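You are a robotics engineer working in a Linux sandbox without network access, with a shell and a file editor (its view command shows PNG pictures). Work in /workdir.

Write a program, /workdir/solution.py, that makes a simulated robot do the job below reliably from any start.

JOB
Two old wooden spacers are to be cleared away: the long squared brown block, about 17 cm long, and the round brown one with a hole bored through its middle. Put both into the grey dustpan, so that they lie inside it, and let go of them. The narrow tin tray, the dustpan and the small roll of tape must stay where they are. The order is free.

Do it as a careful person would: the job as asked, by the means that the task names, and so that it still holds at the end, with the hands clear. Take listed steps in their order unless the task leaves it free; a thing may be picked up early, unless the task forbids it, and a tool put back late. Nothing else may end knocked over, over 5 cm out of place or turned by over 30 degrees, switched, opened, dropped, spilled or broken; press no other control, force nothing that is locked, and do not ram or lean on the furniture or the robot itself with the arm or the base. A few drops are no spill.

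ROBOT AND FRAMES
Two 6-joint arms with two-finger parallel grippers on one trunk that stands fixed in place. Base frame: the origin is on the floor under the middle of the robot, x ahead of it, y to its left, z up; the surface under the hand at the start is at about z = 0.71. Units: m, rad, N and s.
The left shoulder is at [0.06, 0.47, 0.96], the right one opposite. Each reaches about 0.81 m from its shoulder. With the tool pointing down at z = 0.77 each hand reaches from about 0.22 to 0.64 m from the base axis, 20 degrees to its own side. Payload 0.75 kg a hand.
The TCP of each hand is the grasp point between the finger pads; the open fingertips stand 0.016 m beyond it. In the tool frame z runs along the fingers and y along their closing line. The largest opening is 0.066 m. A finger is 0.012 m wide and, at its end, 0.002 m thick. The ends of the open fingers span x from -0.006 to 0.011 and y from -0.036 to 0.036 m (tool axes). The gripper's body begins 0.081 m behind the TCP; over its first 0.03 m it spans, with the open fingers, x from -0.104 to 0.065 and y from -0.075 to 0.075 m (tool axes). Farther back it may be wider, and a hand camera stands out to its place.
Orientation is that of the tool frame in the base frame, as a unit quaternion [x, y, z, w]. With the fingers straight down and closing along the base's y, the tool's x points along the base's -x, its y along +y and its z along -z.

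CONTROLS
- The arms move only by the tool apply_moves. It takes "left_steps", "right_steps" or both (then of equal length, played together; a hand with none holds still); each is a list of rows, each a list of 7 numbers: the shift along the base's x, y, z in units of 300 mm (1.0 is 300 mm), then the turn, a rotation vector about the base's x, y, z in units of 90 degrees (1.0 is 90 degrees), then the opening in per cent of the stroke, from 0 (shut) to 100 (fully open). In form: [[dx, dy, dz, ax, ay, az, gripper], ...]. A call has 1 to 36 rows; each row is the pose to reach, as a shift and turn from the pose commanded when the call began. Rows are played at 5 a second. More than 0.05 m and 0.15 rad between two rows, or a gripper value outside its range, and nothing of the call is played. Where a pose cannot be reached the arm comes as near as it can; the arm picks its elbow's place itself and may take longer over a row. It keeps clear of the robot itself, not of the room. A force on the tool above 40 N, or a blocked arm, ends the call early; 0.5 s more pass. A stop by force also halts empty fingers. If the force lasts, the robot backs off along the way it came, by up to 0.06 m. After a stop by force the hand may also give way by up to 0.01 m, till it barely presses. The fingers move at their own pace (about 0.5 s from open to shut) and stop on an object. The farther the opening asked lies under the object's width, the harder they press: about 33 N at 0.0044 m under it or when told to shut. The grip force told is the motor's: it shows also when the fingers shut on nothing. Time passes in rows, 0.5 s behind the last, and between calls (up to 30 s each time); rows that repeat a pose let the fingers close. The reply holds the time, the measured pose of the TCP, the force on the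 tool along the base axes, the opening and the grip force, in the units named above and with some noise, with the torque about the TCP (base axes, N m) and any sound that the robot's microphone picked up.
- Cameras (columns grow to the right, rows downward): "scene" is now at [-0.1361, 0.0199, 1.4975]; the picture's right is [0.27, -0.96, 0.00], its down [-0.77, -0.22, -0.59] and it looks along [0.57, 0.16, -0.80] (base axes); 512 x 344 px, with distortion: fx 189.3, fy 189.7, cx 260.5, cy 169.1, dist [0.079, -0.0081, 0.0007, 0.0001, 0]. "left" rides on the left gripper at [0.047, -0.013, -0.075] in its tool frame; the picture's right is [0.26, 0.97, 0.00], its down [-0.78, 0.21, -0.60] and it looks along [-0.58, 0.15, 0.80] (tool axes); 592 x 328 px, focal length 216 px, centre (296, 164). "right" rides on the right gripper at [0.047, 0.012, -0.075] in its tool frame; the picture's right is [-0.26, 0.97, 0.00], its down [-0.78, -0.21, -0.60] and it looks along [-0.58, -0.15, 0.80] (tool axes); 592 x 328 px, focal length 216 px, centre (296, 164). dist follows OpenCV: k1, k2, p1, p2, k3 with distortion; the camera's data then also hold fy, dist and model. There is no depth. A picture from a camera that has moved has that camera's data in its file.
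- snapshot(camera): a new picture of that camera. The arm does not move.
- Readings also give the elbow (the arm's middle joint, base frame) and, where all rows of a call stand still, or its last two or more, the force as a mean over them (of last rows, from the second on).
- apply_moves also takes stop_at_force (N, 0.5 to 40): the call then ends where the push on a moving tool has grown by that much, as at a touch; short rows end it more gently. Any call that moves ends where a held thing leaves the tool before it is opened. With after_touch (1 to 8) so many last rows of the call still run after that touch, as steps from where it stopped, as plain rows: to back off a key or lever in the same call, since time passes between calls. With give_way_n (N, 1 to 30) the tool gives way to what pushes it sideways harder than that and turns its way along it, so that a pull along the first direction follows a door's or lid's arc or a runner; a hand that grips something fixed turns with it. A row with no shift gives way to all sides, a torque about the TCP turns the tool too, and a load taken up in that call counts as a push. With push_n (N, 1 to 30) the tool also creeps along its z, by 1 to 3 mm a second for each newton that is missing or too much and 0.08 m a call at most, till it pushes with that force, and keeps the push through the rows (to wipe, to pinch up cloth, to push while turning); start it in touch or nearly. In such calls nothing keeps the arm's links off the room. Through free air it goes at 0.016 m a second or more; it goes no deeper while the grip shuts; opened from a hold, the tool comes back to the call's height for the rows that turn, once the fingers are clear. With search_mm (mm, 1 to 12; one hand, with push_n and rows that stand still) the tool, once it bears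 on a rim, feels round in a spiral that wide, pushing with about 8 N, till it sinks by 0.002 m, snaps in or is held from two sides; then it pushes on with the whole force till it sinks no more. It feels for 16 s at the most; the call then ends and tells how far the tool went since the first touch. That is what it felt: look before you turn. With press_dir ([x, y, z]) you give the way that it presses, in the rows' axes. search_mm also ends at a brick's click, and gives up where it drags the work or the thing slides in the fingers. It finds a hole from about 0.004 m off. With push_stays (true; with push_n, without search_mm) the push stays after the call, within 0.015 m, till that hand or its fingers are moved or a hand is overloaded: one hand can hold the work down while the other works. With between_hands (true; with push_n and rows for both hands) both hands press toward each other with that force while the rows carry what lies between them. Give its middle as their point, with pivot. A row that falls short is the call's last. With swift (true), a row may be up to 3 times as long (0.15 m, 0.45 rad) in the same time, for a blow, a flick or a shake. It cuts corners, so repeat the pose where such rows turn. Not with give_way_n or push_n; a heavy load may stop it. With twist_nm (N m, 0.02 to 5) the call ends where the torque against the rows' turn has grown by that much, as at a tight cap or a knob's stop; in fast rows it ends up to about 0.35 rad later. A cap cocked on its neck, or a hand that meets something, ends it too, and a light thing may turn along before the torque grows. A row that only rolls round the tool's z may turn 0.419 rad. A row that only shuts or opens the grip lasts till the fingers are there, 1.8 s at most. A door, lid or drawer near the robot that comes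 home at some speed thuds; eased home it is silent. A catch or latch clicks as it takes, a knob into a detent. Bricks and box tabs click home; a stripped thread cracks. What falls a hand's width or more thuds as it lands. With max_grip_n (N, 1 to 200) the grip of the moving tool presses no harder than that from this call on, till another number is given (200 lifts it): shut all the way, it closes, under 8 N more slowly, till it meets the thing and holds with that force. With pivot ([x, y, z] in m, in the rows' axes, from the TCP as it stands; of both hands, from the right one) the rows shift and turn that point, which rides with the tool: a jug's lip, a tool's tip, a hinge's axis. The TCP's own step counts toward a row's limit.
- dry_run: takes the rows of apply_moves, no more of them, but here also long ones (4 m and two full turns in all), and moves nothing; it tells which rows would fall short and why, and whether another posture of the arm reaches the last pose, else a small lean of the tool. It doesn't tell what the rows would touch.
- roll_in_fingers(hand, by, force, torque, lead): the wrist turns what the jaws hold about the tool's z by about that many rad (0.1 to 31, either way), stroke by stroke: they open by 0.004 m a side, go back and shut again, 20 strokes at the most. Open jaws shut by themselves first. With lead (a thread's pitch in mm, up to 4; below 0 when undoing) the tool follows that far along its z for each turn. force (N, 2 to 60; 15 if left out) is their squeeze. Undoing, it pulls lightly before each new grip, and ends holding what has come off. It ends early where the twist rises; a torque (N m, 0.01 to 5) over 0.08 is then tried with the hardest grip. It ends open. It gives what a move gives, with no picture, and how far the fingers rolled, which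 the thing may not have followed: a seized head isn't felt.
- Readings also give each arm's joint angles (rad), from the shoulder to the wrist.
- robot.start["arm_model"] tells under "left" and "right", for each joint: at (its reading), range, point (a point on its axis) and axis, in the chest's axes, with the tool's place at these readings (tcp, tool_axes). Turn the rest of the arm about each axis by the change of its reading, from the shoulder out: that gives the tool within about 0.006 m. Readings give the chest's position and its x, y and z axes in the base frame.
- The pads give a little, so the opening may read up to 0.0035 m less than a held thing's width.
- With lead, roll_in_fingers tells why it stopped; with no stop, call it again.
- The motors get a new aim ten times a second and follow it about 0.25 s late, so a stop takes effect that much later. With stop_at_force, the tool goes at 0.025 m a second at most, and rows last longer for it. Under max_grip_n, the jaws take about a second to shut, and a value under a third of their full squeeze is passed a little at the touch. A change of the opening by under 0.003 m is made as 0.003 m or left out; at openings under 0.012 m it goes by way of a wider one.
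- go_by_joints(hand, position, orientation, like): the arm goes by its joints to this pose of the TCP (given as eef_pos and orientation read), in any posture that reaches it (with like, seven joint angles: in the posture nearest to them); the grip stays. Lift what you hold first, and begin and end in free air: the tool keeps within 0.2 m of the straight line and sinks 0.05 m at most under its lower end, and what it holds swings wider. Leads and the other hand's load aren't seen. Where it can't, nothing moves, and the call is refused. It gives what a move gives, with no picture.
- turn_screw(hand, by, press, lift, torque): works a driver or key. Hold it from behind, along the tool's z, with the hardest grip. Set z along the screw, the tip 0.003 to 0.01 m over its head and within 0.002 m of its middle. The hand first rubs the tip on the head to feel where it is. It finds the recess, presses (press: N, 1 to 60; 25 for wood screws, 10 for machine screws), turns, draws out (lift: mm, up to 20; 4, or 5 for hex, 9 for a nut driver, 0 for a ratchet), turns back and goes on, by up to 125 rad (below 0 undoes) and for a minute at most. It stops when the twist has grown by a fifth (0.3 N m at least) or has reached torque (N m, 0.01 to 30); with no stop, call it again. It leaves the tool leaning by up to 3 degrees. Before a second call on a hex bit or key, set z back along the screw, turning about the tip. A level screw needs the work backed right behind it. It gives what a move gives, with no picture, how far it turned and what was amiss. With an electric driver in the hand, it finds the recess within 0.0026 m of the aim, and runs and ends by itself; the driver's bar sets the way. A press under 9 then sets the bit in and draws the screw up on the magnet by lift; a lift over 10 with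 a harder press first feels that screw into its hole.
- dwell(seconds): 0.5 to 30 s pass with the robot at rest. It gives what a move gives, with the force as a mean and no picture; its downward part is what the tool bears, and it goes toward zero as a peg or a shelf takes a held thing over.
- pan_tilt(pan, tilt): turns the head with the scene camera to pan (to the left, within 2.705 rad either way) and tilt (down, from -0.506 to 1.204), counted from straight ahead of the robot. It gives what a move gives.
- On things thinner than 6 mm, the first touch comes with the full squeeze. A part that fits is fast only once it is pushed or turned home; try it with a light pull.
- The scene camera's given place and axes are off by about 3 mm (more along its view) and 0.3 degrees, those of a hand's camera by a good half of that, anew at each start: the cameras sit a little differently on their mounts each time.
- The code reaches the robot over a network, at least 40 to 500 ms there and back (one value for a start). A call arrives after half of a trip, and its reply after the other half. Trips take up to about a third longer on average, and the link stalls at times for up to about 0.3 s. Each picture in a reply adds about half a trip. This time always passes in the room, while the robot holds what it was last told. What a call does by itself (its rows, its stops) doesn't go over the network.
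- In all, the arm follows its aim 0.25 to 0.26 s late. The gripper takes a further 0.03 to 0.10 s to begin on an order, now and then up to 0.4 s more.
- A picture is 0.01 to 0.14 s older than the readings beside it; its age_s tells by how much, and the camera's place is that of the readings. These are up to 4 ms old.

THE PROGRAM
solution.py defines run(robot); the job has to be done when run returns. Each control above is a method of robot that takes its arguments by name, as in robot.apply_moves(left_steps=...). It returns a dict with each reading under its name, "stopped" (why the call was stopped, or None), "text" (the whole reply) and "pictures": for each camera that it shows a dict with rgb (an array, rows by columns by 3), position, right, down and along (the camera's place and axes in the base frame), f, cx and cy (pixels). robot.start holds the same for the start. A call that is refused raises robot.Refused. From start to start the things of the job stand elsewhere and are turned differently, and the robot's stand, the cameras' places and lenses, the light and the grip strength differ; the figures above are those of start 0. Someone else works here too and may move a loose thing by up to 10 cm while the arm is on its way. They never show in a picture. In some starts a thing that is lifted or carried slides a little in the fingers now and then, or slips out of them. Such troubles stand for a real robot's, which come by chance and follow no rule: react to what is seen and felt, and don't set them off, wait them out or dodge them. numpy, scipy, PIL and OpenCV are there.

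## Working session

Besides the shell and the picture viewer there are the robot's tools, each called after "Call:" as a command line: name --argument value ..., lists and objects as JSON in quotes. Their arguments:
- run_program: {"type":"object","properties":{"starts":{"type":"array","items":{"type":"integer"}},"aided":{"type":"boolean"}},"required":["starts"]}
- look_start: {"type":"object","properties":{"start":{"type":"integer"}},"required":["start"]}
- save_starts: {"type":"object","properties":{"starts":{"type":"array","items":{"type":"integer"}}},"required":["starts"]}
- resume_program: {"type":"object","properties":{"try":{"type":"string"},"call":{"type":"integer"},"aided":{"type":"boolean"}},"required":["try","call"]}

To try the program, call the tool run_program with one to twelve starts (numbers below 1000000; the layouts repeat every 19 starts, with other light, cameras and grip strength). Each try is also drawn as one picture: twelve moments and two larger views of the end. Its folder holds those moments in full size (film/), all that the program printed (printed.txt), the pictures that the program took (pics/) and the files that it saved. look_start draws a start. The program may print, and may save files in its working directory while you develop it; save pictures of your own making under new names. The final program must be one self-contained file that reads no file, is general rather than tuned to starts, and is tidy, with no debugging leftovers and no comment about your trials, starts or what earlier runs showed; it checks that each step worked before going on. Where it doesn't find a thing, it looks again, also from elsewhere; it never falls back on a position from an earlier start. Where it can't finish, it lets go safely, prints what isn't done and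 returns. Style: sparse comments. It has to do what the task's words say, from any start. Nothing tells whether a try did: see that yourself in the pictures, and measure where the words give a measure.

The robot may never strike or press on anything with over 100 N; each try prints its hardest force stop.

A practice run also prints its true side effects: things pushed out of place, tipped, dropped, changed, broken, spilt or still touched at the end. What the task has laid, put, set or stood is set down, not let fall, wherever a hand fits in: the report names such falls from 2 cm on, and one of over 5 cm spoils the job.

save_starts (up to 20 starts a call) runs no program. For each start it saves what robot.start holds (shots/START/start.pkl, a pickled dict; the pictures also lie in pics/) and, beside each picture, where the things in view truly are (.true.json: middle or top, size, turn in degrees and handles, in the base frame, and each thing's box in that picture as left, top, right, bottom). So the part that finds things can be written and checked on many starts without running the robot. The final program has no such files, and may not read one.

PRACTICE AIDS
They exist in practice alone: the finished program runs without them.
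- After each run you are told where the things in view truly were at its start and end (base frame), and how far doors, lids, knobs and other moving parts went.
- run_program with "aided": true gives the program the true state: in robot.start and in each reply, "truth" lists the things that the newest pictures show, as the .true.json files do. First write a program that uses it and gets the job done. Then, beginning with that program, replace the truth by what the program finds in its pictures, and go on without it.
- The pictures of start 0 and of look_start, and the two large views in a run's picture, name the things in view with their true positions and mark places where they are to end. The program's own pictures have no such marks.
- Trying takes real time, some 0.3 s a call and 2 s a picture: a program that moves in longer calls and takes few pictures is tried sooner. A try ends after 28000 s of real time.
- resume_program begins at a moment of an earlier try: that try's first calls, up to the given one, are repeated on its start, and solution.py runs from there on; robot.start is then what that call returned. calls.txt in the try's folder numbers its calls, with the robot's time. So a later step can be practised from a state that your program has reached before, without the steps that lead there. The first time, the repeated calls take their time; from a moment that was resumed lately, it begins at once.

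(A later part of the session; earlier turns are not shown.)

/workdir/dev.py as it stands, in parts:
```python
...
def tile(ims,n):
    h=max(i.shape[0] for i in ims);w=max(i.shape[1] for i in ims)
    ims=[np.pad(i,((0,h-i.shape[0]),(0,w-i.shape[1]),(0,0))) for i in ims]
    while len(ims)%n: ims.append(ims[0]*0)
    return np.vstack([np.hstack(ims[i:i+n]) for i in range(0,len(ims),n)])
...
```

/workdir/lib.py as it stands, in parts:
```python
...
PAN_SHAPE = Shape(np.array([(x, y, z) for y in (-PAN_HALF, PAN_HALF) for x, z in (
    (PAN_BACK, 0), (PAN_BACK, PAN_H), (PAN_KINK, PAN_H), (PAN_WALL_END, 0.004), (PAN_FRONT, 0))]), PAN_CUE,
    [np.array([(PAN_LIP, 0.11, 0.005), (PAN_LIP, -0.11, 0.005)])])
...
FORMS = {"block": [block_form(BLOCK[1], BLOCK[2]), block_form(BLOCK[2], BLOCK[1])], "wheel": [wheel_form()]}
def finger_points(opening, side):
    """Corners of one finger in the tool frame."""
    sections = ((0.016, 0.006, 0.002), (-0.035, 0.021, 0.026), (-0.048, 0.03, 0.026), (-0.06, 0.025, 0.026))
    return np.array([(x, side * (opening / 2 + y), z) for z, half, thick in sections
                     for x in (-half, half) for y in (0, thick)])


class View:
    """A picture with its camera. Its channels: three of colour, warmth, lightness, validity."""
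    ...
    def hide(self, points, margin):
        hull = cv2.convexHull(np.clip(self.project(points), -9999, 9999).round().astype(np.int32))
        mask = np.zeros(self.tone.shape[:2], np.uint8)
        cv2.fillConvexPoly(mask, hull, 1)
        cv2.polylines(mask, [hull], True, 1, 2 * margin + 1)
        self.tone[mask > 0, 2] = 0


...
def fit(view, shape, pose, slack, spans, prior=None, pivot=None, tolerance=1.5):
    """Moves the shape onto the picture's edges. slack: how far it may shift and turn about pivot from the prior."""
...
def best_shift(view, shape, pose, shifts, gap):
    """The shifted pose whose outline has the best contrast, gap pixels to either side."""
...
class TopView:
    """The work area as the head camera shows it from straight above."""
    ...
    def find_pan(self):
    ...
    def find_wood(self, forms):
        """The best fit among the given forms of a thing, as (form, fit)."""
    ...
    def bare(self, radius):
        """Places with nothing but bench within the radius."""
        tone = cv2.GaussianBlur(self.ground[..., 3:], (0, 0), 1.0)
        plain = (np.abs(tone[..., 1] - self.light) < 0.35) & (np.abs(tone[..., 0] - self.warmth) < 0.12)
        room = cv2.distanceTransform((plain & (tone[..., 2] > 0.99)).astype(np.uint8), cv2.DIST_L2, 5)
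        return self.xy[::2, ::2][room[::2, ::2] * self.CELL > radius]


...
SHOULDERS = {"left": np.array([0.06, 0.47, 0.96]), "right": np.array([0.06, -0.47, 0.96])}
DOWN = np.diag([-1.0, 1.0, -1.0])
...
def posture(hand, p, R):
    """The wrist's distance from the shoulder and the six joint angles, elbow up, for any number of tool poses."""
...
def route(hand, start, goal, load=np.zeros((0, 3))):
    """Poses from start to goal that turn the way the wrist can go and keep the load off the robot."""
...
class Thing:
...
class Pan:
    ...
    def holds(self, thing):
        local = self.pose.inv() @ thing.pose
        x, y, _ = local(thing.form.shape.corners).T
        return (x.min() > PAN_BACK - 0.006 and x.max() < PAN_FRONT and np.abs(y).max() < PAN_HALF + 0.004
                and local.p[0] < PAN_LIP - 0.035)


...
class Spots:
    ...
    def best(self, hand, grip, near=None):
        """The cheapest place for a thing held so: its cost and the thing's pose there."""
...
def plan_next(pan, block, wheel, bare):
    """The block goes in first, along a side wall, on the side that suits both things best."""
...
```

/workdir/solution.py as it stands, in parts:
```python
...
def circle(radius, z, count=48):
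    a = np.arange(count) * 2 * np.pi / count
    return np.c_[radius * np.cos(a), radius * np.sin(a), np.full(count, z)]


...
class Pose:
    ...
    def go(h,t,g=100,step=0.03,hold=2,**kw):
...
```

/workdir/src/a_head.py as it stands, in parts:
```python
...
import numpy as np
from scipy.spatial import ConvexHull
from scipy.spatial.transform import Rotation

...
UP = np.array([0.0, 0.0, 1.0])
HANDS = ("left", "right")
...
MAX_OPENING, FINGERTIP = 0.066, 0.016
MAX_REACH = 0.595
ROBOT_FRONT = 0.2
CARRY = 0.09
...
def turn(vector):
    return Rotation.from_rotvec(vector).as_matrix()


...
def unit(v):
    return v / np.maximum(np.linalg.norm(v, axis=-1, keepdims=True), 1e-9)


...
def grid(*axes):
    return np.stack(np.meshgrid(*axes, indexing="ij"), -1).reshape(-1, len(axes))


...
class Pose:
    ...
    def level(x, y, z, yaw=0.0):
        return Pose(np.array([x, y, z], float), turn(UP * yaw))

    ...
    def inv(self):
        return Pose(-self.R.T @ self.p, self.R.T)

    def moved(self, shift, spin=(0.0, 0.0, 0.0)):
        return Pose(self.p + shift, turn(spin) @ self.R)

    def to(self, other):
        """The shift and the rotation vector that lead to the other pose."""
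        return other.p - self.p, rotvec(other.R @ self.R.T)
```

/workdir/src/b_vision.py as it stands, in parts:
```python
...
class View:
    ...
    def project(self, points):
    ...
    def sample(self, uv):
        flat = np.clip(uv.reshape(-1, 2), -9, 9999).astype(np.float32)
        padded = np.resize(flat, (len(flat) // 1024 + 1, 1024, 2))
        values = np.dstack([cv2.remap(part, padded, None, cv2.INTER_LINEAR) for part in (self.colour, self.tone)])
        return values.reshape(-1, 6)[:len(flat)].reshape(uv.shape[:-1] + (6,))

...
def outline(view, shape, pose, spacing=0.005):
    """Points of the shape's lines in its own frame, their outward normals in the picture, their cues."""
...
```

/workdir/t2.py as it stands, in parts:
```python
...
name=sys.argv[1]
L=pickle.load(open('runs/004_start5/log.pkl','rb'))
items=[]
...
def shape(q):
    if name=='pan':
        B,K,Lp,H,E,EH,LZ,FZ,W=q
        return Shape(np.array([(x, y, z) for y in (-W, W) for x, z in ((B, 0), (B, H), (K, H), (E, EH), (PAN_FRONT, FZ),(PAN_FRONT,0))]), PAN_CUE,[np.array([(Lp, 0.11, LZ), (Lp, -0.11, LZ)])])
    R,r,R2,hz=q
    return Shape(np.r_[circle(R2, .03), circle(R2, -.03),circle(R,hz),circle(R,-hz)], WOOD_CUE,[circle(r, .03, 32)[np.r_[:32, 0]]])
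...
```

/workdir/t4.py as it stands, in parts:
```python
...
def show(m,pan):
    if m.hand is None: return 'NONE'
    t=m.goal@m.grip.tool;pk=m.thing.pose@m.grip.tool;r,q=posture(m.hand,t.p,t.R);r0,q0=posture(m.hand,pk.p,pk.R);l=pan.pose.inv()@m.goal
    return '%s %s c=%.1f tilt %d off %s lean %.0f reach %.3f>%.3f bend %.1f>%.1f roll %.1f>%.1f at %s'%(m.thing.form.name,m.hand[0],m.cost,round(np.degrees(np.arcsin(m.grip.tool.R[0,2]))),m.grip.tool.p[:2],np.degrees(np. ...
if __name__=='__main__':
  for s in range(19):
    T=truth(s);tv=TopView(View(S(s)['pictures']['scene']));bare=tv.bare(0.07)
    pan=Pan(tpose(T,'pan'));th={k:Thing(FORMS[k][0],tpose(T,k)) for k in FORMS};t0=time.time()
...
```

```bash
cd /workdir; cat > src/e_move.py <<'EOF'


# ---------------------------------------------------------------- moving

class Trouble(Exception):
    """A step did not work out."""


def reachable(hand, pose):
    """The pose, leaning outward as far as is needed to bring the wrist within reach."""
    axis = unit(np.cross(pose.p - SHOULDERS[hand], UP))
    for _ in range(30):
        if posture(hand, pose.p, pose.R)[0] < FULL_REACH:
            break
        pose = pose.moved(0, 0.01 * axis)
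    return pose


class Arm:
    """One arm. aim is the pose commanded, told the pose read, skew the tilt that the reading misses."""

    def __init__(self, robot, hand):
        self.robot, self.hand = robot, hand
        self.read(robot.start)
        self.aim, self.jaws, self.skew = self.told, MAX_OPENING, np.zeros(3)

    def read(self, reply):
        self.told = Pose(np.array(reply[f"{self.hand}_eef_pos"], float),
                         Rotation.from_quat(reply[f"{self.hand}_orientation"]).as_matrix())
        self.opening = reply[f"{self.hand}_opening"]

    @property
    def pose(self):
        return self.told.moved(0, self.skew)

    @property
    def holding(self):
        return self.jaws == 0 and self.opening > 0.015

    def play(self, poses):
        for k in range(0, len(poses), 20):
            part = poses[k:k + 20]
            rows = [[*shift / 0.3, *spin / (np.pi / 2), 100 * self.jaws / MAX_OPENING]
                    for shift, spin in map(self.aim.to, part)]
            reply = self.robot.apply_moves(**{f"{self.hand}_steps": np.array(rows).tolist()})
            self.read(reply)
            self.aim = part[-1]
            if reply["stopped"]:
                self.aim = self.told
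                raise Trouble(f"the {self.hand} arm stopped: {reply['stopped']}")

    def set_jaws(self, opening):
        self.jaws = opening
        self.play([self.aim] * 4)

    def travel(self, goal, load=np.zeros((0, 3))):
        self.skew = np.zeros(3)
        self.play([reachable(self.hand, pose) for pose in route(self.hand, self.aim, goal, load)])

    def nudge(self, goal):
        """A short move by what is missing, so that the joints' lag is kept out of it."""
        shift, spin = self.aim.to(reachable(self.hand, self.aim.moved(*self.pose.to(goal))))
        count = 1 + int(max(np.linalg.norm(shift) / 0.012, np.linalg.norm(spin) / 0.06))
        self.play([self.aim.moved(shift * t, spin * t) for t in np.r_[np.arange(1, count + 1) / count, 1]])

    def settle(self, goal, way):
        """Gets onto the line through the goal along the way."""
        for _ in range(3):
            miss = goal.p - self.pose.p
            miss -= way * (miss @ way)
            if np.linalg.norm(miss) < 0.0025 and np.linalg.norm(self.pose.to(goal)[1]) < 0.1:
                return
            self.nudge(Pose(self.pose.p + miss, goal.R))

    def advance(self, goal, way, step):
        """Goes along the way to the goal in steps. False where something holds the tool back."""
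        length = (goal.p - self.pose.p) @ way
        count = max(1, round(length / step))
        behind = 0.0
        for k in range(1, count + 1):
            target = goal.moved(-way * length * (1 - k / count))
            self.nudge(target)
            before, behind = behind, (target.p - self.pose.p) @ way
            if behind > 0.008 and behind > before + 0.4 * step and k > 1:
                return False
        return True

    def rise(self, shift):
        goal = self.pose.moved(shift)
        for _ in range(3):
            if (goal.p - self.pose.p) @ unit(shift) > 0.006:
                self.nudge(goal)

    def park(self):
        goal = Pose(PARK * [1, np.sign(SHOULDERS[self.hand][1]), 1], DOWN)
        if max(map(np.linalg.norm, self.aim.to(goal))) > 0.02:
            self.travel(goal)

    def look(self):
        view = View(self.robot.snapshot(camera=self.hand)["pictures"][self.hand])
        view.eye, view.axes = (self.pose @ self.told.inv())(view.eye), view.axes @ turn(self.skew).T
        for side in (-1, 1):
            view.hide(self.pose(finger_points(self.opening, side)), 5)
        return view

    def level_by(self, landmark):
        """Takes the tilt of something that stands level for skew. Gives the change to all that was seen with it."""
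        before = self.pose
        self.skew = self.skew + np.cross(landmark.R[:, 2], UP)
        self.skew *= min(1, MAX_SKEW / max(np.linalg.norm(self.skew), 1e-9))
        return self.pose @ before.inv()
EOF
cat > src/f_job.py <<'EOF'


# ---------------------------------------------------------------- the job

def sight(view, shape, guess, tool, slack, search):
    """Finds a shape in a hand camera's picture, up to search metres from the guess."""
    steps = np.arange(-search, search + 0.001, 0.003)
    yaws = (-0.08, 0.0, 0.08) if slack[5] > 0.01 else (0.0,)
    _, start = max((best_shift(view, shape, guess.moved(0, UP * yaw), grid(steps, steps, [0]), 5) for yaw in yaws),
                   key=lambda s: s[0])
    return fit(view, shape, start, slack, (14, 10, 7, 5, 4, 4), prior=guess, pivot=tool.p, tolerance=2.5)


def free_yaw(form):
    return 0.1 if form.name == "block" else 1e-4


class Job:
    def __init__(self, robot):
        self.robot = robot
        self.arms = {hand: Arm(robot, hand) for hand in HANDS}
        self.forms = dict(FORMS)
        self.pan, self.things, self.bare = None, {}, None

    def top_views(self):
        for pan, tilt in HEAD_POSES:
            self.robot.pan_tilt(pan=pan, tilt=tilt)
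            yield TopView(View(self.robot.snapshot(camera="scene")["pictures"]["scene"]))

    def survey(self):
        for arm in self.arms.values():
            arm.park()
        self.pan, self.things, self.bare = None, {}, None
        for top in self.top_views():
            if self.pan is None and (found := top.find_pan()):
                self.pan, self.bare = Pan(found.pose), top.bare(0.07)
            for name in FORMS.keys() - self.things.keys():
                if found := top.find_wood(self.forms[name]):
                    self.things[name] = Thing(found[0], found[1].pose)
            if self.pan and len(self.things) == len(FORMS):
                return
        raise Trouble("not everything is in sight")

    def locate(self, arm, thing, forms):
        view, fits = arm.look(), []
        for form in forms:
            guess = thing.pose.moved(UP * (form.size[2] - thing.form.size[2]) / 2)
            found = sight(view, form.shape, guess, arm.pose, (0.02, 0.02, 0.008, 0.06, 0.06, free_yaw(form)), 0.03)
            fits.append((found.quality - 0.1 * ((found.pose.p[2] - guess.p[2]) / 0.015) ** 2, form, found))
        _, form, found = max(fits, key=lambda f: f[0])
        if found.quality < 0.55 or found.seen < 0.25:
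            raise Trouble(f"the {form.name} is not where it was seen")
        if form is not thing.form:
            self.forms[form.name] = [form]
            raise Trouble(f"the {form.name} lies on its other side")
        return Thing(form, arm.level_by(found.pose) @ found.pose)

    def pick(self, arm, thing, grip):
        def tool(back):
            return thing.pose @ grip.tool @ Pose.level(0, 0, -back)

        arm.jaws = grip.opening
        arm.travel(tool(0.125))
        arm.travel(tool(0.09))
        thing = self.locate(arm, thing, self.forms[thing.form.name])
        arm.nudge(tool(0.06))
        arm.nudge(tool(0.038))
        thing = self.locate(arm, thing, [thing.form])
        way = tool(0).R[:, 2]
        arm.settle(tool(0), way)
        if not arm.advance(tool(0), way, 0.012):
            raise Trouble(f"the fingers did not get round the {thing.form.name}")
        arm.set_jaws(0)
        self.forms = dict(FORMS)
        if abs(arm.opening - thing.form.width) > 0.009:
            raise Trouble(f"the grip on the {thing.form.name} is not right")
        held = thing.pose.inv() @ arm.pose
        held.p[1] = grip.tool.p[1]
        arm.rise(UP * CARRY)
        return replace(grip, tool=held)

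    def regard_load(self, arm, view, form, grip):
        """The grip as it now is. Hides the load in the view."""
        if not arm.holding:
            raise Trouble(f"the {form.name} has slipped out")
        pose = arm.pose @ grip.tool.inv()
        found = sight(view, form.shape, pose, arm.pose, (0.008, 0.008, 0.005, 0.1, 0.1, free_yaw(form) / 3), 0.012)
        if found.quality > 0.55:
            pose = found.pose
        view.hide(pose(form.shape.corners), 5)
        return replace(grip, tool=pose.inv() @ arm.pose)

    def place(self, arm, form, grip, spots):
        grip = self.regard_load(arm, arm.look(), form, grip)
        _, goal = spots.best(arm.hand, grip)
        if goal is None:
            raise Trouble(f"no place for the {form.name} is within reach")
        arm.travel((goal @ grip.tool).moved(spots.slide + UP * CARRY), grip.tool.inv()(form.shape.corners))
        view = arm.look()
        grip = self.regard_load(arm, view, form, grip)
        _, goal = spots.best(arm.hand, grip, arm.pose)
        if goal is None:
            raise Trouble(f"no place for the {form.name} is within reach")
        if spots.in_pan:
            for other in spots.obstacles[1:]:
                view.hide(other.pose(other.form.shape.corners), 10)
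            found = sight(view, PAN_SHAPE, spots.frame, arm.pose, (0.012, 0.012, 0.008, 0.05, 0.05, 0.05), 0.024)
            if found.quality < 0.5:
                raise Trouble("the dustpan is not where it was seen")
            goal = arm.level_by(found.pose) @ found.pose @ spots.frame.inv() @ goal
        tool = goal @ grip.tool
        arm.nudge(tool.moved(spots.slide + UP * 0.066))
        arm.settle(tool.moved(spots.slide), UP)
        clear = arm.advance(tool.moved(spots.slide + UP * 0.034), -UP, 0.011)
        if not (clear and arm.advance(tool.moved(UP * 0.02), -UP, 0.014)):
            raise Trouble(f"the {form.name} met something on its way down")
        self.set_down(arm, tool, grip.opening)

    def set_down(self, arm, tool, opening):
        """Lowers the tool over its goal until the load rests, and lets go."""
        behind = 0.0
        for _ in range(12):
            height = arm.pose.p[2] - 0.005
            arm.nudge(Pose(np.r_[tool.p[:2], height], tool.R))
            behind = max(0.0, behind + arm.pose.p[2] - height - 0.001)
            if behind > 0.006:
                break
        arm.nudge(arm.pose.moved(UP * behind))
        self.let_go(arm, opening)

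    def let_go(self, arm, opening):
        arm.set_jaws(opening)
        arm.rise(-0.05 * arm.pose.R[:, 2])
        arm.rise(UP * 0.05)

    def carry_out(self, move):
        arm = self.arms[move.hand]
        try:
            grip = self.pick(arm, move.thing, move.grip)
            self.place(arm, move.thing.form, grip, move.spots)
        except Trouble as trouble:
            print(trouble)
            self.let_go(arm, move.grip.opening)

    def left_to_do(self):
        return [name for name in FORMS if not (self.pan and name in self.things and self.pan.holds(self.things[name]))]

    def work(self):
        for _ in range(MAX_MOVES):
            self.survey()
            if not self.left_to_do():
                return
            move = plan_next(self.pan, self.things["block"], self.things["wheel"], self.bare)
            if move.hand is None:
                raise Trouble("nothing more is within reach")
            self.carry_out(move)
        self.survey()


def run(robot):
    job = Job(robot)
    try:
        job.work()
    except Trouble as trouble:
        print(trouble)
    undone = job.left_to_do()
    print(f"Not done: not seen in the dustpan: {', '.join(undone)}." if undone else "Both lie in the dustpan.")
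EOF
python3 - <<'EOF'
import re
p='/workdir/src/a_head.py';s=open(p).read()
s=s.replace("from scipy.spatial import ConvexHull\n","")
s=s.replace("MAX_REACH = 0.595\n","MAX_REACH, FULL_REACH = 0.595, 0.602\nMAX_SKEW = 0.11\nPARK = np.array([0.25, 0.52, 1.0])\nHEAD_POSES = ((0.0, 0.9), (0.4, 1.0), (-0.4, 1.0))\nMAX_MOVES = 5\n")
open(p,'w').write(s)
EOF
cat > dbg.py <<'EOF'


# ======== development only
import pickle, traceback, time as _time
_run = run
class _Proxy:
    def __init__(s, robot):
        s.robot = robot; s.start = robot.start; s.log = []; s.Refused = robot.Refused
    def __getattr__(s, name):
        def call(**kw):
            try:
                r = getattr(s.robot, name)(**kw)
            except s.robot.Refused as e:
                s.log.append((name, kw, ('refused', str(e)))); raise
            s.log.append((name, kw, r)); return r
        return call
def run(robot):
    p = _Proxy(robot); t0 = _time.process_time()
    try:
        _run(p)
    except BaseException:
        print(traceback.format_exc())
    print('calls', len(p.log), 'cpu %.0f' % (_time.process_time() - t0), 't', [r['t'] for _, _, r in p.log if isinstance(r, dict) and 't' in r][-1:])
    pickle.dump((robot.start, p.log), open('log.pkl', 'wb'))
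EOF
cat > build.sh <<'EOF'
cat src/[a-z]_*.py > lib.py
cp lib.py solution.py
[ "$1" = final ] || cat dbg.py >> solution.py
EOF
sh build.sh; python3 -c "import lib"
```

```text
(no output)
```

Call:
run_program --starts '[2]' --aided true

```text
start 2: the program ran to its end; ended at 129 s after 66 calls; force stops 0; side effects: none; picture: runs/009_start2/film.png
truly, at the start (base frame, m): wood offcut middle [0.45, -0.362, 0.739], turned -90.0 degrees; dustpan middle [0.519, -0.059, 0.742], turned 151.0 degrees; bored wood wheel middle [0.304, 0.239, 0.74], turned -157.0 degrees; tin spares tray middle [0.45, -0.362, 0.73], turned 0.0 degrees
truly, at the end (base frame, m): wood offcut middle [0.406, -0.104, 0.741], turned 61.0 degrees; dustpan middle [0.519, -0.059, 0.742], turned 151.0 degrees; bored wood wheel middle [0.399, 0.029, 0.746], turned 140.0 degrees; tin spares tray middle [0.45, -0.362, 0.73], turned 0.0 degrees
the left arm stopped: stopped in row 17 (left hand): the held thing left the tool; the commanded pose is now the measured one
not everything is in sight
Not done: not seen in the dustpan: block, wheel.
calls 66 cpu 13 t [127.9]
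```

View /workdir/runs/009_start2/film.png

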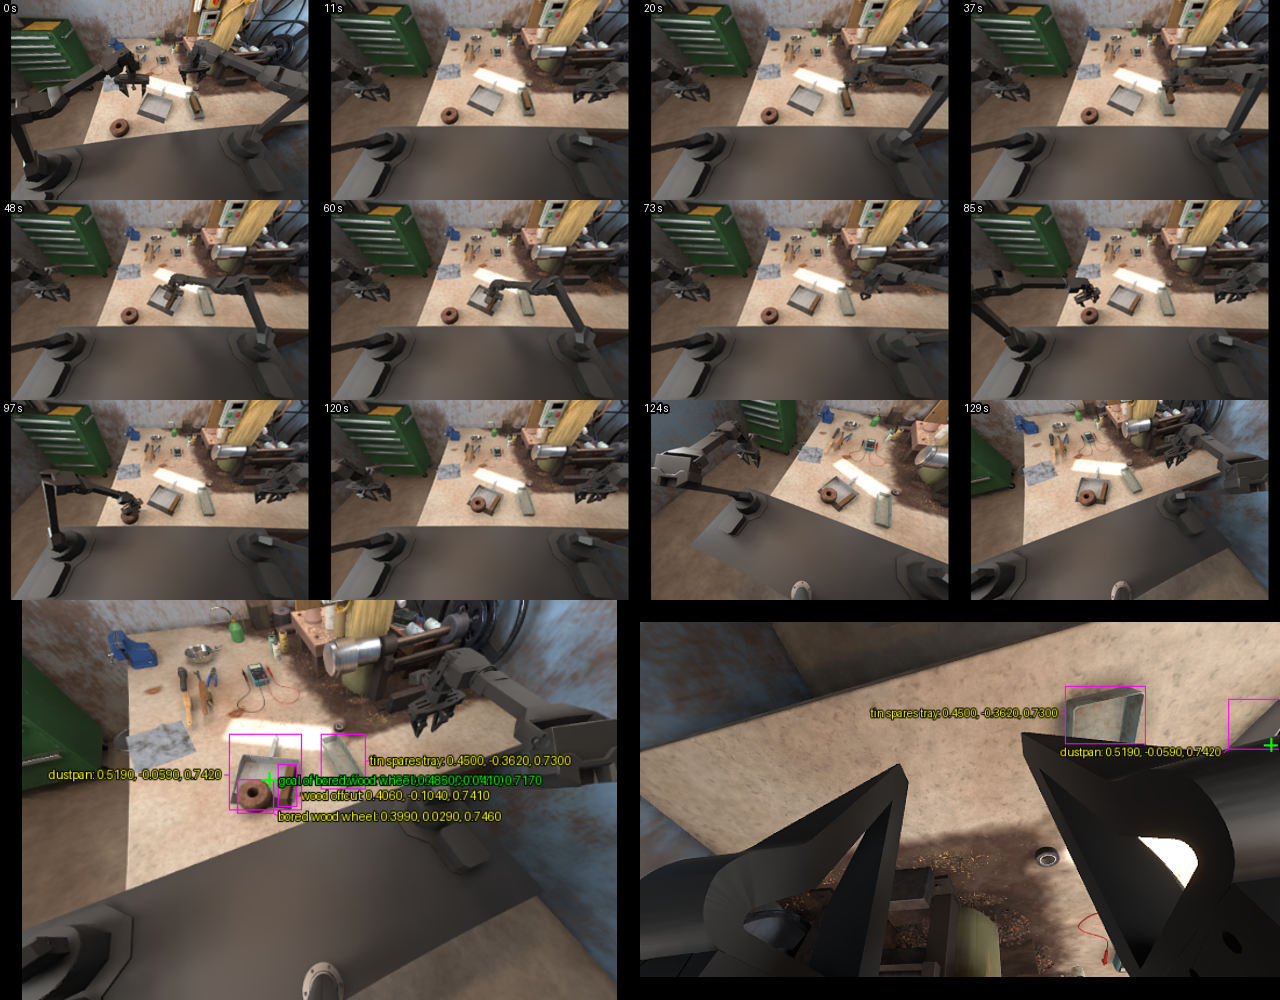

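```bash
cd /workdir; cat > replay.py <<'EOF'
"""replay.py RUN [-v]: re-runs the try's own solution on its log, drawing every fit."""
import sys,pickle,glob,types,numpy as np,cv2
from dev import tile,tr,tpose
np.set_printoptions(precision=1,suppress=True,linewidth=220)
def load(run):
    d=glob.glob(f'/workdir/runs/{int(run):03d}_*')[0]
    src=open(d+'/solution.py').read().split('# ======== development only')[0]
    m=types.ModuleType('m');sys.modules['m']=m;exec(compile(src,'m','exec'),m.__dict__)
    return d,m,pickle.load(open(d+'/log.pkl','rb'))
class End(BaseException): pass
def replay(run,verbose=True,quiet=False):
    d,m,(start,log)=load(run)
    class R:
        class Refused(Exception): pass
        def __init__(s): s.start=start;s.i=0
        def __getattr__(s,name):
            def call(**kw):
                if s.i>=len(log): raise End
                n,k,r=log[s.i];s.i+=1
                assert n==name,(s.i,n,name)
                if isinstance(r,tuple): raise R.Refused(r[1])
                return r
            return call
    robot=R();ims={};fits=[]
    def draw(view,shape,pose,col,text=''):
        k=1
        if robot.i not in ims: ims[robot.i]=[cv2.putText(view.rgb[...,::-1].astype('u1').copy(),str(robot.i),(4,16),0,.6,(0,255,255),2),0]
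        im=ims[robot.i][0];ims[robot.i][1]+=1
        P,n,c=m.outline(view,shape,pose);uv=view.project(pose(P));ok=view.sample(uv)[:,5]>.99
        for (u,v),o in zip(uv,ok):
            if abs(u)<5000 and abs(v)<5000: cv2.circle(im,(int(round(u)),int(round(v))),1 if view.dist is None else 0,col if o else (0,0,255),-1)
        cv2.putText(im,text,(4,16+14*ims[robot.i][1]),0,.45,(0,255,255),1)
    sight=m.sight
    def sight2(view,shape,guess,tool,*a,**k):
        f=sight(view,shape,guess,tool,*a,**k);s,w=guess.to(f.pose)
        name='pan' if shape is m.PAN_SHAPE else 'wheel' if len(shape.corners)>20 else 'block'
        fits.append((robot.i,name,f,guess))
        if not quiet: print('   #%d sight %s q %.2f seen %.2f'%(robot.i,name,f.quality,f.seen),s*1000,np.degrees(w))
        draw(view,shape,f.pose,(0,255,0),'%s %.2f %.2f'%(name,f.quality,f.seen));return f
    m.sight=sight2
    fp,fw=m.TopView.find_pan,m.TopView.find_wood
    def fp2(s,*a,**k):
        f=fp(s,*a,**k)
        if not quiet: print('   #%d scene pan'%robot.i,f and (f.pose.p*1000,round(np.degrees(f.pose.yaw)),round(f.quality,2)))
        draw(s.view,m.PAN_SHAPE,f.pose if f else m.Pose.level(9,9,0),(0,255,0),'pan %.2f'%f.quality if f else 'no pan');return f
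    def fw2(s,forms,*a,**k):
        f=fw(s,forms,*a,**k)
        if not quiet: print('   #%d scene'%robot.i,forms[0].name,f and (f[1].pose.p*1000,round(np.degrees(f[1].pose.yaw)),round(f[1].quality,2),f[0].width))
        if f: draw(s.view,f[0].shape,f[1].pose,(255,255,0),'%s %.2f'%(f[0].name,f[1].quality))
        return f
    m.TopView.find_pan,m.TopView.find_wood=fp2,fw2
    play=m.Arm.play
    def play2(s,poses,*a,**k):
        b=s.told;a0=s.aim;st=[f.f_code.co_name for f in frames()]
        try: return play(s,poses,*a,**k)
        finally:
            r=log[robot.i-1][2];h=s.hand
            if verbose: print('#%d'%robot.i,h[0],'/'.join(st[:3][::-1]),'at',s.told.p*1000,'cmd',(poses[-1].p-a0.p)*1000,'got',(s.told.p-b.p)*1000,'lag',(s.told.p-s.aim.p)*1000,np.degrees(s.aim.to(s.told)[1]),'F',np.array(r[h+'_force']),'op %.1f'%(1000*s.opening),'reach %.3f'%m.posture(h,s.told.p,s.told.R)[0],r['stopped'] or '')
    def frames():
        f=sys._getframe(2)
        while f and f.f_code.co_filename=='m': yield f;f=f.f_back
    m.Arm.play=play2
    pn=m.plan_next
    def pn2(pan,*a,**k):
        mv=pn(pan,*a,**k)
        if not quiet:
            import t4;print('   PLAN',t4.show(mv,pan))
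        return mv
    m.plan_next=pn2
    try: m.run(robot)
    except End: print('log ended')
    return [v[0] for v in ims.values()],fits
if __name__=='__main__':
    ims,_=replay(sys.argv[1],'-v' in sys.argv)
    cv2.imwrite('/workdir/pics/a.png',tile(ims[:12],3))
    if len(ims)>12: cv2.imwrite('/workdir/pics/b.png',tile(ims[12:24],3))
EOF
python3 replay.py 9 -v
```

```text
#2 l survey/park/travel at [ 249.3  521.1 1009.8] cmd [-33.1 457.1 -82.7] got [-33.8 458.2 -72.9] lag [-0.7  1.1  9.8] [-0.9 -0.3 -0. ] F [ 0.4 -1.6  5.4] op 65.9 reach 0.317 
#3 r survey/park/travel at [ 249.8 -519.1 1002.6] cmd [ -95.  -283.   -83.5] got [ -95.2 -282.1  -80.9] lag [-0.2  0.9  2.6] [1.  0.7 0.1] F [10.8 -0.6  6. ] op 65.9 reach 0.314 
   #5 scene pan (array([523.4, -54.3, 710. ]), 151, np.float64(0.97))
   #5 scene block (array([ 452.8, -356.6,  737. ]), -1, np.float64(0.95), np.float64(0.035))
   #5 scene wheel (array([305.9, 242.6, 742. ]), 0, np.float64(0.98), 0.043)
   PLAN block r c=3.1 tilt 0 off [0. 0.] lean 0 reach 0.409>0.535 bend 0.7>1.1 roll 0.3>1.3 at [0.058 0.074]
#6 r carry_out/pick/travel at [ 446.8 -359.6  877.5] cmd [ 202.849  163.36  -125.   ] got [ 197.   159.5 -125.1] lag [-6.049 -2.96   2.5  ] [ 0.343 -0.118  0.007] F [-12.2  -4.1   1.7] op 52.1 reach 0.418 
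#7 r carry_out/pick/travel at [ 450.9 -358.3  845.5] cmd [ -0.   0. -35.] got [  4.1   1.3 -32. ] lag [-1.949 -1.66   5.5  ] [ 0.566 -0.807  0.007] F [ 2.5 -1.2  7. ] op 52.1 reach 0.412 
   #8 sight block q 1.00 seen 0.74 [-4.072 -1.018 -0.735] [ 0.016  0.547 -0.991]
   #8 sight block q 0.61 seen 0.75 [ 7.022  3.648 -0.195] [ 0.354 -0.661 -0.635]
#9 r carry_out/pick/nudge at [ 449.2 -358.5  808.2] cmd [ -1.08    0.602 -36.25 ] got [ -1.7  -0.2 -37.3] lag [-2.569 -2.463  4.45 ] [ 0.651 -0.449 -0.03 ] F [ 0.  -0.1  6. ] op 52.1 reach 0.411 
#10 r carry_out/pick/nudge at [ 451.5 -356.6  788.5] cmd [  0.62    0.802 -20.95 ] got [  2.3   1.9 -19.7] lag [-0.89  -1.365  5.7  ] [ 0.636 -0.653 -0.17 ] F [ 1.9 -1.3  7.3] op 52.1 reach 0.410 
   #11 sight block q 0.95 seen 0.74 [-2.152 -2.97   4.01 ] [-0.028  0.733 -0.607]
#12 r pick/settle/nudge at [ 448.5 -359.5  786.8] cmd [-3.215 -4.047  0.   ] got [-3.  -2.9 -1.7] lag [-0.675 -0.217  4.   ] [ 0.422 -0.9    0.169] F [-0.5  0.3  2.6] op 52.1 reach 0.408 
#13 r pick/advance/nudge at [ 447.2 -360.7  777.4] cmd [ -0.215  -1.147 -11.196] got [-1.3 -1.2 -9.4] lag [-1.76  -0.27   5.796] [ 0.562 -0.697  0.156] F [0.5 0.9 6.4] op 52.1 reach 0.408 
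#14 r pick/advance/nudge at [ 447.8 -361.2  764.9] cmd [  1.085   0.053 -12.991] got [  0.6  -0.5 -12.5] lag [-2.245 -0.822  6.288] [ 0.714 -0.491  0.161] F [1.  0.4 6.4] op 52.1 reach 0.408 
#15 r pick/advance/nudge at [ 446.7 -361.5  752.3] cmd [  0.485   0.553 -11.687] got [ -1.1  -0.3 -12.6] lag [-3.83  -1.675  5.375] [ 0.756 -0.052  0.165] F [-5.7 -2.8  5.9] op 52.1 reach 0.407 
#16 r carry_out/pick/set_jaws at [ 447.6 -361.7  752. ] cmd [0. 0. 0.] got [ 0.9 -0.2 -0.3] lag [-2.93  -1.875  5.075] [ 0.636 -0.279  0.169] F [-8.8 -2.9  7.8] op 34.7 reach 0.408 
#17 r pick/rise/nudge at [ 440.8 -363.4  822.1] cmd [ 0.  0. 90.] got [-6.8 -1.7 70.1] lag [ -9.73   -3.575 -14.825] [-0.109  2.148  0.048] F [  0.5  -0.9 -12.7] op 34.7 reach 0.414 
#18 r pick/rise/nudge at [ 448.2 -361.3  841.2] cmd [ 6.8  1.7 19.9] got [ 7.4  2.1 19.1] lag [ -9.13   -3.175 -15.625] [-0.226  2.149 -0.175] F [  0.4   0.1 -11.9] op 34.7 reach 0.416 
   #19 sight block q 1.00 seen 0.40 [ 2.711  0.668 -1.595] [ 0.275 -2.385  0.611]
#21 r carry_out/place/travel at [425.1 -90.7 839.5] cmd [-28.412 272.662 -15.313] got [-23.1 270.6  -1.7] lag [-3.818 -5.236 -2.012] [-1.037  2.033 -0.346] F [ -9.6 -11.7   1.2] op 34.7 reach 0.536 
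   #22 sight block q 0.83 seen 0.37 [ 3.365 -4.64  -3.583] [-1.987 -3.222 -0.585]
   #22 sight pan q 0.97 seen 0.15 [-21.692  -1.275  -0.323] [0.655 1.771 0.084]
#23 r carry_out/place/nudge at [409.5 -83.6 820.5] cmd [-16.442   6.334 -16.593] got [-15.6   7.1 -19. ] lag [-2.976 -4.47  -4.419] [-1.207  2.045 -0.26 ] F [5.  4.  2.5] op 34.7 reach 0.526 
#24 r place/advance/nudge at [409.8 -83.2 816.2] cmd [-0.842 -0.766 -9.864] got [ 0.3  0.4 -4.3] lag [-1.834 -3.304  1.145] [-0.887  1.594 -0.293] F [3.2 1.9 4.3] op 34.7 reach 0.524 
#25 r place/advance/nudge at [407.6 -84.4 800. ] cmd [ -1.142  -1.166 -15.428] got [ -2.2  -1.2 -16.2] lag [-2.892 -3.339  0.374] [-1.008  1.724 -0.073] F [-2.4 -3.6  4.5] op 34.7 reach 0.523 
#26 r place/advance/nudge at [407.6 -84.  792. ] cmd [ 1.058  0.034 -9.093] got [ 0.   0.4 -8. ] lag [-3.95  -2.973  1.466] [-0.986  1.942  0.242] F [-3.6 -4.   3.1] op 34.7 reach 0.522 
#27 r place/advance/nudge at [415.7 -91.1 775. ] cmd [ 11.532  -6.223 -15.093] got [  8.1  -7.1 -17. ] lag [-7.381 -3.85  -0.441] [-1.078  2.203  0.083] F [-12.6 -10.6   3.4] op 34.7 reach 0.522 
#28 r place/set_down/nudge at [419.2 -90.6 769.6] cmd [ 3.432  0.877 -5.   ] got [ 3.5  0.5 -5.4] lag [-7.313 -4.227 -0.841] [-1.257  2.11   0.166] F [-13.3 -12.3   4.2] op 34.7 reach 0.524 
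#29 r place/set_down/nudge at [420.3 -89.5 765.8] cmd [-0.068  0.377 -5.   ] got [ 1.1  1.1 -3.8] lag [-6.145 -3.504  0.359] [-1.242  1.858  0.143] F [-7.1 -7.5  5.6] op 34.7 reach 0.525 
#30 r place/set_down/nudge at [421.9 -88.2 764.1] cmd [-1.168 -0.723 -5.   ] got [ 1.6  1.3 -1.7] lag [-3.376 -1.481  3.659] [-0.699  1.344  0.338] F [1.9 2.6 5.7] op 34.7 reach 0.525 
#31 r place/set_down/nudge at [422.3 -88.2 763.1] cmd [-2.768 -2.023 -5.   ] got [ 0.4  0.  -1. ] lag [-0.208  0.541  7.659] [-0.047  0.81   0.427] F [ 9.2  9.1 11.3] op 34.7 reach 0.525 
#32 r place/set_down/nudge at [422.3 -88.3 763.1] cmd [-3.168 -2.023 -5.   ] got [ 0.  -0.1  0. ] lag [ 2.961  2.464 12.659] [0.605 0.276 0.407] F [-2.8 -2.1 11.2] op 34.7 reach 0.525 
#33 r place/set_down/nudge at [420.4 -89.7 763. ] cmd [0.  0.  9.5] got [-1.9 -1.4 -0.1] lag [1.061 1.064 3.059] [0.278 0.84  0.281] F [6.7 7.5 4.3] op 34.7 reach 0.525 
#34 r set_down/let_go/set_jaws at [418.  -92.1 762.2] cmd [0. 0. 0.] got [-2.4 -2.4 -0.8] lag [-1.339 -1.336  2.259] [-0.411  1.376  0.3  ] F [-2.1 -2.5  3. ] op 51.7 reach 0.525 
#35 r let_go/rise/nudge at [411.7 -98.4 787.3] cmd [ 1.135 -0.645 49.983] got [-6.3 -6.3 25.1] lag [ -8.775  -6.991 -22.624] [-2.251  3.405  0.108] F [ 3.2  3.2 -9.1] op 51.7 reach 0.526 
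#36 r let_go/rise/nudge at [419.7 -92.  812.7] cmd [ 7.435  5.655 24.883] got [ 8.   6.4 25.4] lag [ -8.21   -6.246 -22.107] [-2.453  3.563 -0.048] F [ 6.3  7.1 -5.9] op 51.7 reach 0.529 
#37 r let_go/rise/nudge at [421.7 -89.9 861.1] cmd [ 0.  0. 50.] got [ 2.   2.1 48.4] lag [ -6.21   -4.146 -23.707] [-2.261  3.382  0.308] F [-0.2  0.9 -8.8] op 51.7 reach 0.538 
#39 r survey/park/travel at [ 249.2 -519.3 1000.9] cmd [-177.91  -434.246  115.193] got [-172.5 -429.4  139.8] lag [-0.8  0.7  0.9] [0.802 0.344 0.458] F [ 7.4  0.3 -3.7] op 51.7 reach 0.311 
   #41 scene pan (array([522.101, -56.135, 710.001]), 150, np.float64(0.86))
   #41 scene block (array([ 408.357, -100.509,  737.   ]), 152, np.float64(0.88), np.float64(0.035))
   #41 scene wheel (array([305.895, 242.545, 742.   ]), 0, np.float64(0.98), 0.043)
   PLAN wheel l c=1.7 tilt 12 off [ 0.003 -0.04 ] lean 4 reach 0.372>0.558 bend 0.7>0.9 roll -1.8>0.8 at [ 0.066 -0.03 ]
#42 l carry_out/pick/travel at [310.7 202.6 888.8] cmd [  63.618 -323.093 -116.081] got [  61.4 -318.5 -121. ] lag [-2.918  5.693  4.881] [-0.019 -0.688 -0.478] F [-8.5 13.1 -2.2] op 65.9 reach 0.385 
#43 l carry_out/pick/travel at [317.9 202.  859.6] cmd [  5.589   4.66  -34.235] got [  7.2  -0.6 -29.2] lag [-1.307  0.434  9.916] [-0.438 -0.974 -0.167] F [ 2.5 -4.6  5.7] op 65.9 reach 0.380 
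   #44 sight wheel q 1.00 seen 0.75 [  1.386 -17.465  -4.469] [-2.474 -2.765  0.   ]
#45 l carry_out/pick/nudge at [320.2 194.8 818.2] cmd [  1.635  -8.672 -41.966] got [  2.3  -7.2 -41.4] lag [-0.642  1.906 10.482] [-0.284 -0.868  0.06 ] F [ 2.9 -2.2  6.8] op 65.9 reach 0.371 
#46 l carry_out/pick/nudge at [321.2 195.4 795.6] cmd [  2.849   1.456 -22.085] got [  1.    0.6 -22.6] lag [-2.491  1.049  9.968] [-0.427 -1.11  -0.271] F [ 2.6 -4.   5.9] op 65.9 reach 0.366 
   #47 sight wheel q 0.93 seen 0.65 [-3.232 -3.079  0.08 ] [-0.165 -0.403  0.   ]
#48 l pick/advance/nudge at [321.1 195.7 781.9] cmd [  0.392  -0.251 -12.446] got [ -0.1   0.3 -13.7] lag [-2.984  1.6    8.714] [-0.248 -0.742 -0.579] F [-0.6  0.1  6. ] op 65.9 reach 0.366 
#49 l pick/advance/nudge at [323.5 196.1 771.9] cmd [  2.441   1.074 -10.683] got [  2.4   0.4 -10. ] lag [-3.025  0.927  9.397] [-0.345 -0.724 -0.566] F [ 1.1 -3.   5.9] op 65.9 reach 0.366 
#50 l pick/advance/nudge at [325.7 198.8 759. ] cmd [  1.99    2.299 -12.62 ] got [  2.2   2.7 -12.9] lag [-2.815  1.328  9.116] [-0.017 -0.946 -0.229] F [-0.7 -1.4  5.8] op 65.9 reach 0.366 
#51 l carry_out/pick/set_jaws at [326.  199.  758.6] cmd [0. 0. 0.] got [ 0.3  0.2 -0.4] lag [-2.515  1.528  8.716] [-0.243 -1.026 -0.148] F [ 4.4 -8.1 10.4] op 44.9 reach 0.365 
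#52 l pick/rise/nudge at [320.5 207.  829.8] cmd [ 0.  0. 90.] got [-5.5  8.  71.2] lag [ -8.015   9.528 -10.084] [1.708 0.926 0.105] F [ -1.4   1.5 -15.5] op 44.1 reach 0.370 
#53 l pick/rise/nudge at [326.7 199.2 848.3] cmd [ 5.5 -8.  18.8] got [ 6.2 -7.8 18.5] lag [ -7.315   9.728 -10.384] [ 2.003  0.894 -0.111] F [  1.    2.5 -16.1] op 44.1 reach 0.375 
   #54 sight wheel q 0.81 seen 0.38 [ 3.955  2.16  -2.589] [ 0.153 -2.262 -0.   ]
#55 l carry_out/place/travel at [394.4  90.8 859.9] cmd [ 105.557 -179.061   -3.466] got [  67.7 -108.4   11.6] lag [0. 0. 0.] [0. 0. 0.] F [ 3.5 -4.3  1.3] op 0.0 reach 0.473 stopped in row 17 (left hand): the held thing left the tool; the commanded pose is now the measured one
the left arm stopped: stopped in row 17 (left hand): the held thing left the tool; the commanded pose is now the measured one
#56 l carry_out/let_go/set_jaws at [394.6  91.2 859.8] cmd [0. 0. 0.] got [ 0.2  0.4 -0.1] lag [ 0.2  0.4 -0.1] [ 0.116 -0.049 -0.131] F [ 2.4 -2.1  1. ] op 65.9 reach 0.473 
#57 l let_go/rise/nudge at [384.1  99.4 894.2] cmd [-8.367  6.691 48.839] got [-10.5   8.2  34.4] lag [ -1.933   1.909 -14.539] [ 1.513  0.982 -0.127] F [ -1.    2.3 -10. ] op 65.9 reach 0.474 
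#58 l let_go/rise/nudge at [385.1  97.3 908.3] cmd [ 2.133 -1.509 14.439] got [ 1.  -2.1 14.1] lag [ -3.066   1.318 -14.878] [ 1.4    1.383 -0.134] F [ 1.3 -2.7 -7.3] op 65.9 reach 0.475 
#59 l let_go/rise/nudge at [386.8  95.4 957.1] cmd [ 0.  0. 50.] got [ 1.7 -1.9 48.8] lag [ -1.366  -0.582 -16.078] [ 1.301  1.056 -0.117] F [-2.3  2.  -9. ] op 65.9 reach 0.494 
#60 l survey/park/travel at [ 252.1  518.4 1007.4] cmd [-138.166  424.018   26.822] got [-134.7  423.    50.3] lag [ 2.1 -1.6  7.4] [-0.573 -0.458  0.229] F [12.2  1.7  4.6] op 65.9 reach 0.316 
   #62 scene pan None
   #62 scene block (array([ 407.99 , -100.395,  737.   ]), 151, np.float64(0.84), np.float64(0.035))
   #62 scene wheel (array([403.976,  33.027, 742.001]), 2, np.float64(0.95), 0.043)
   #64 scene pan None
   #66 scene pan None
not everything is in sight
Not done: not seen in the dustpan: block, wheel.
```

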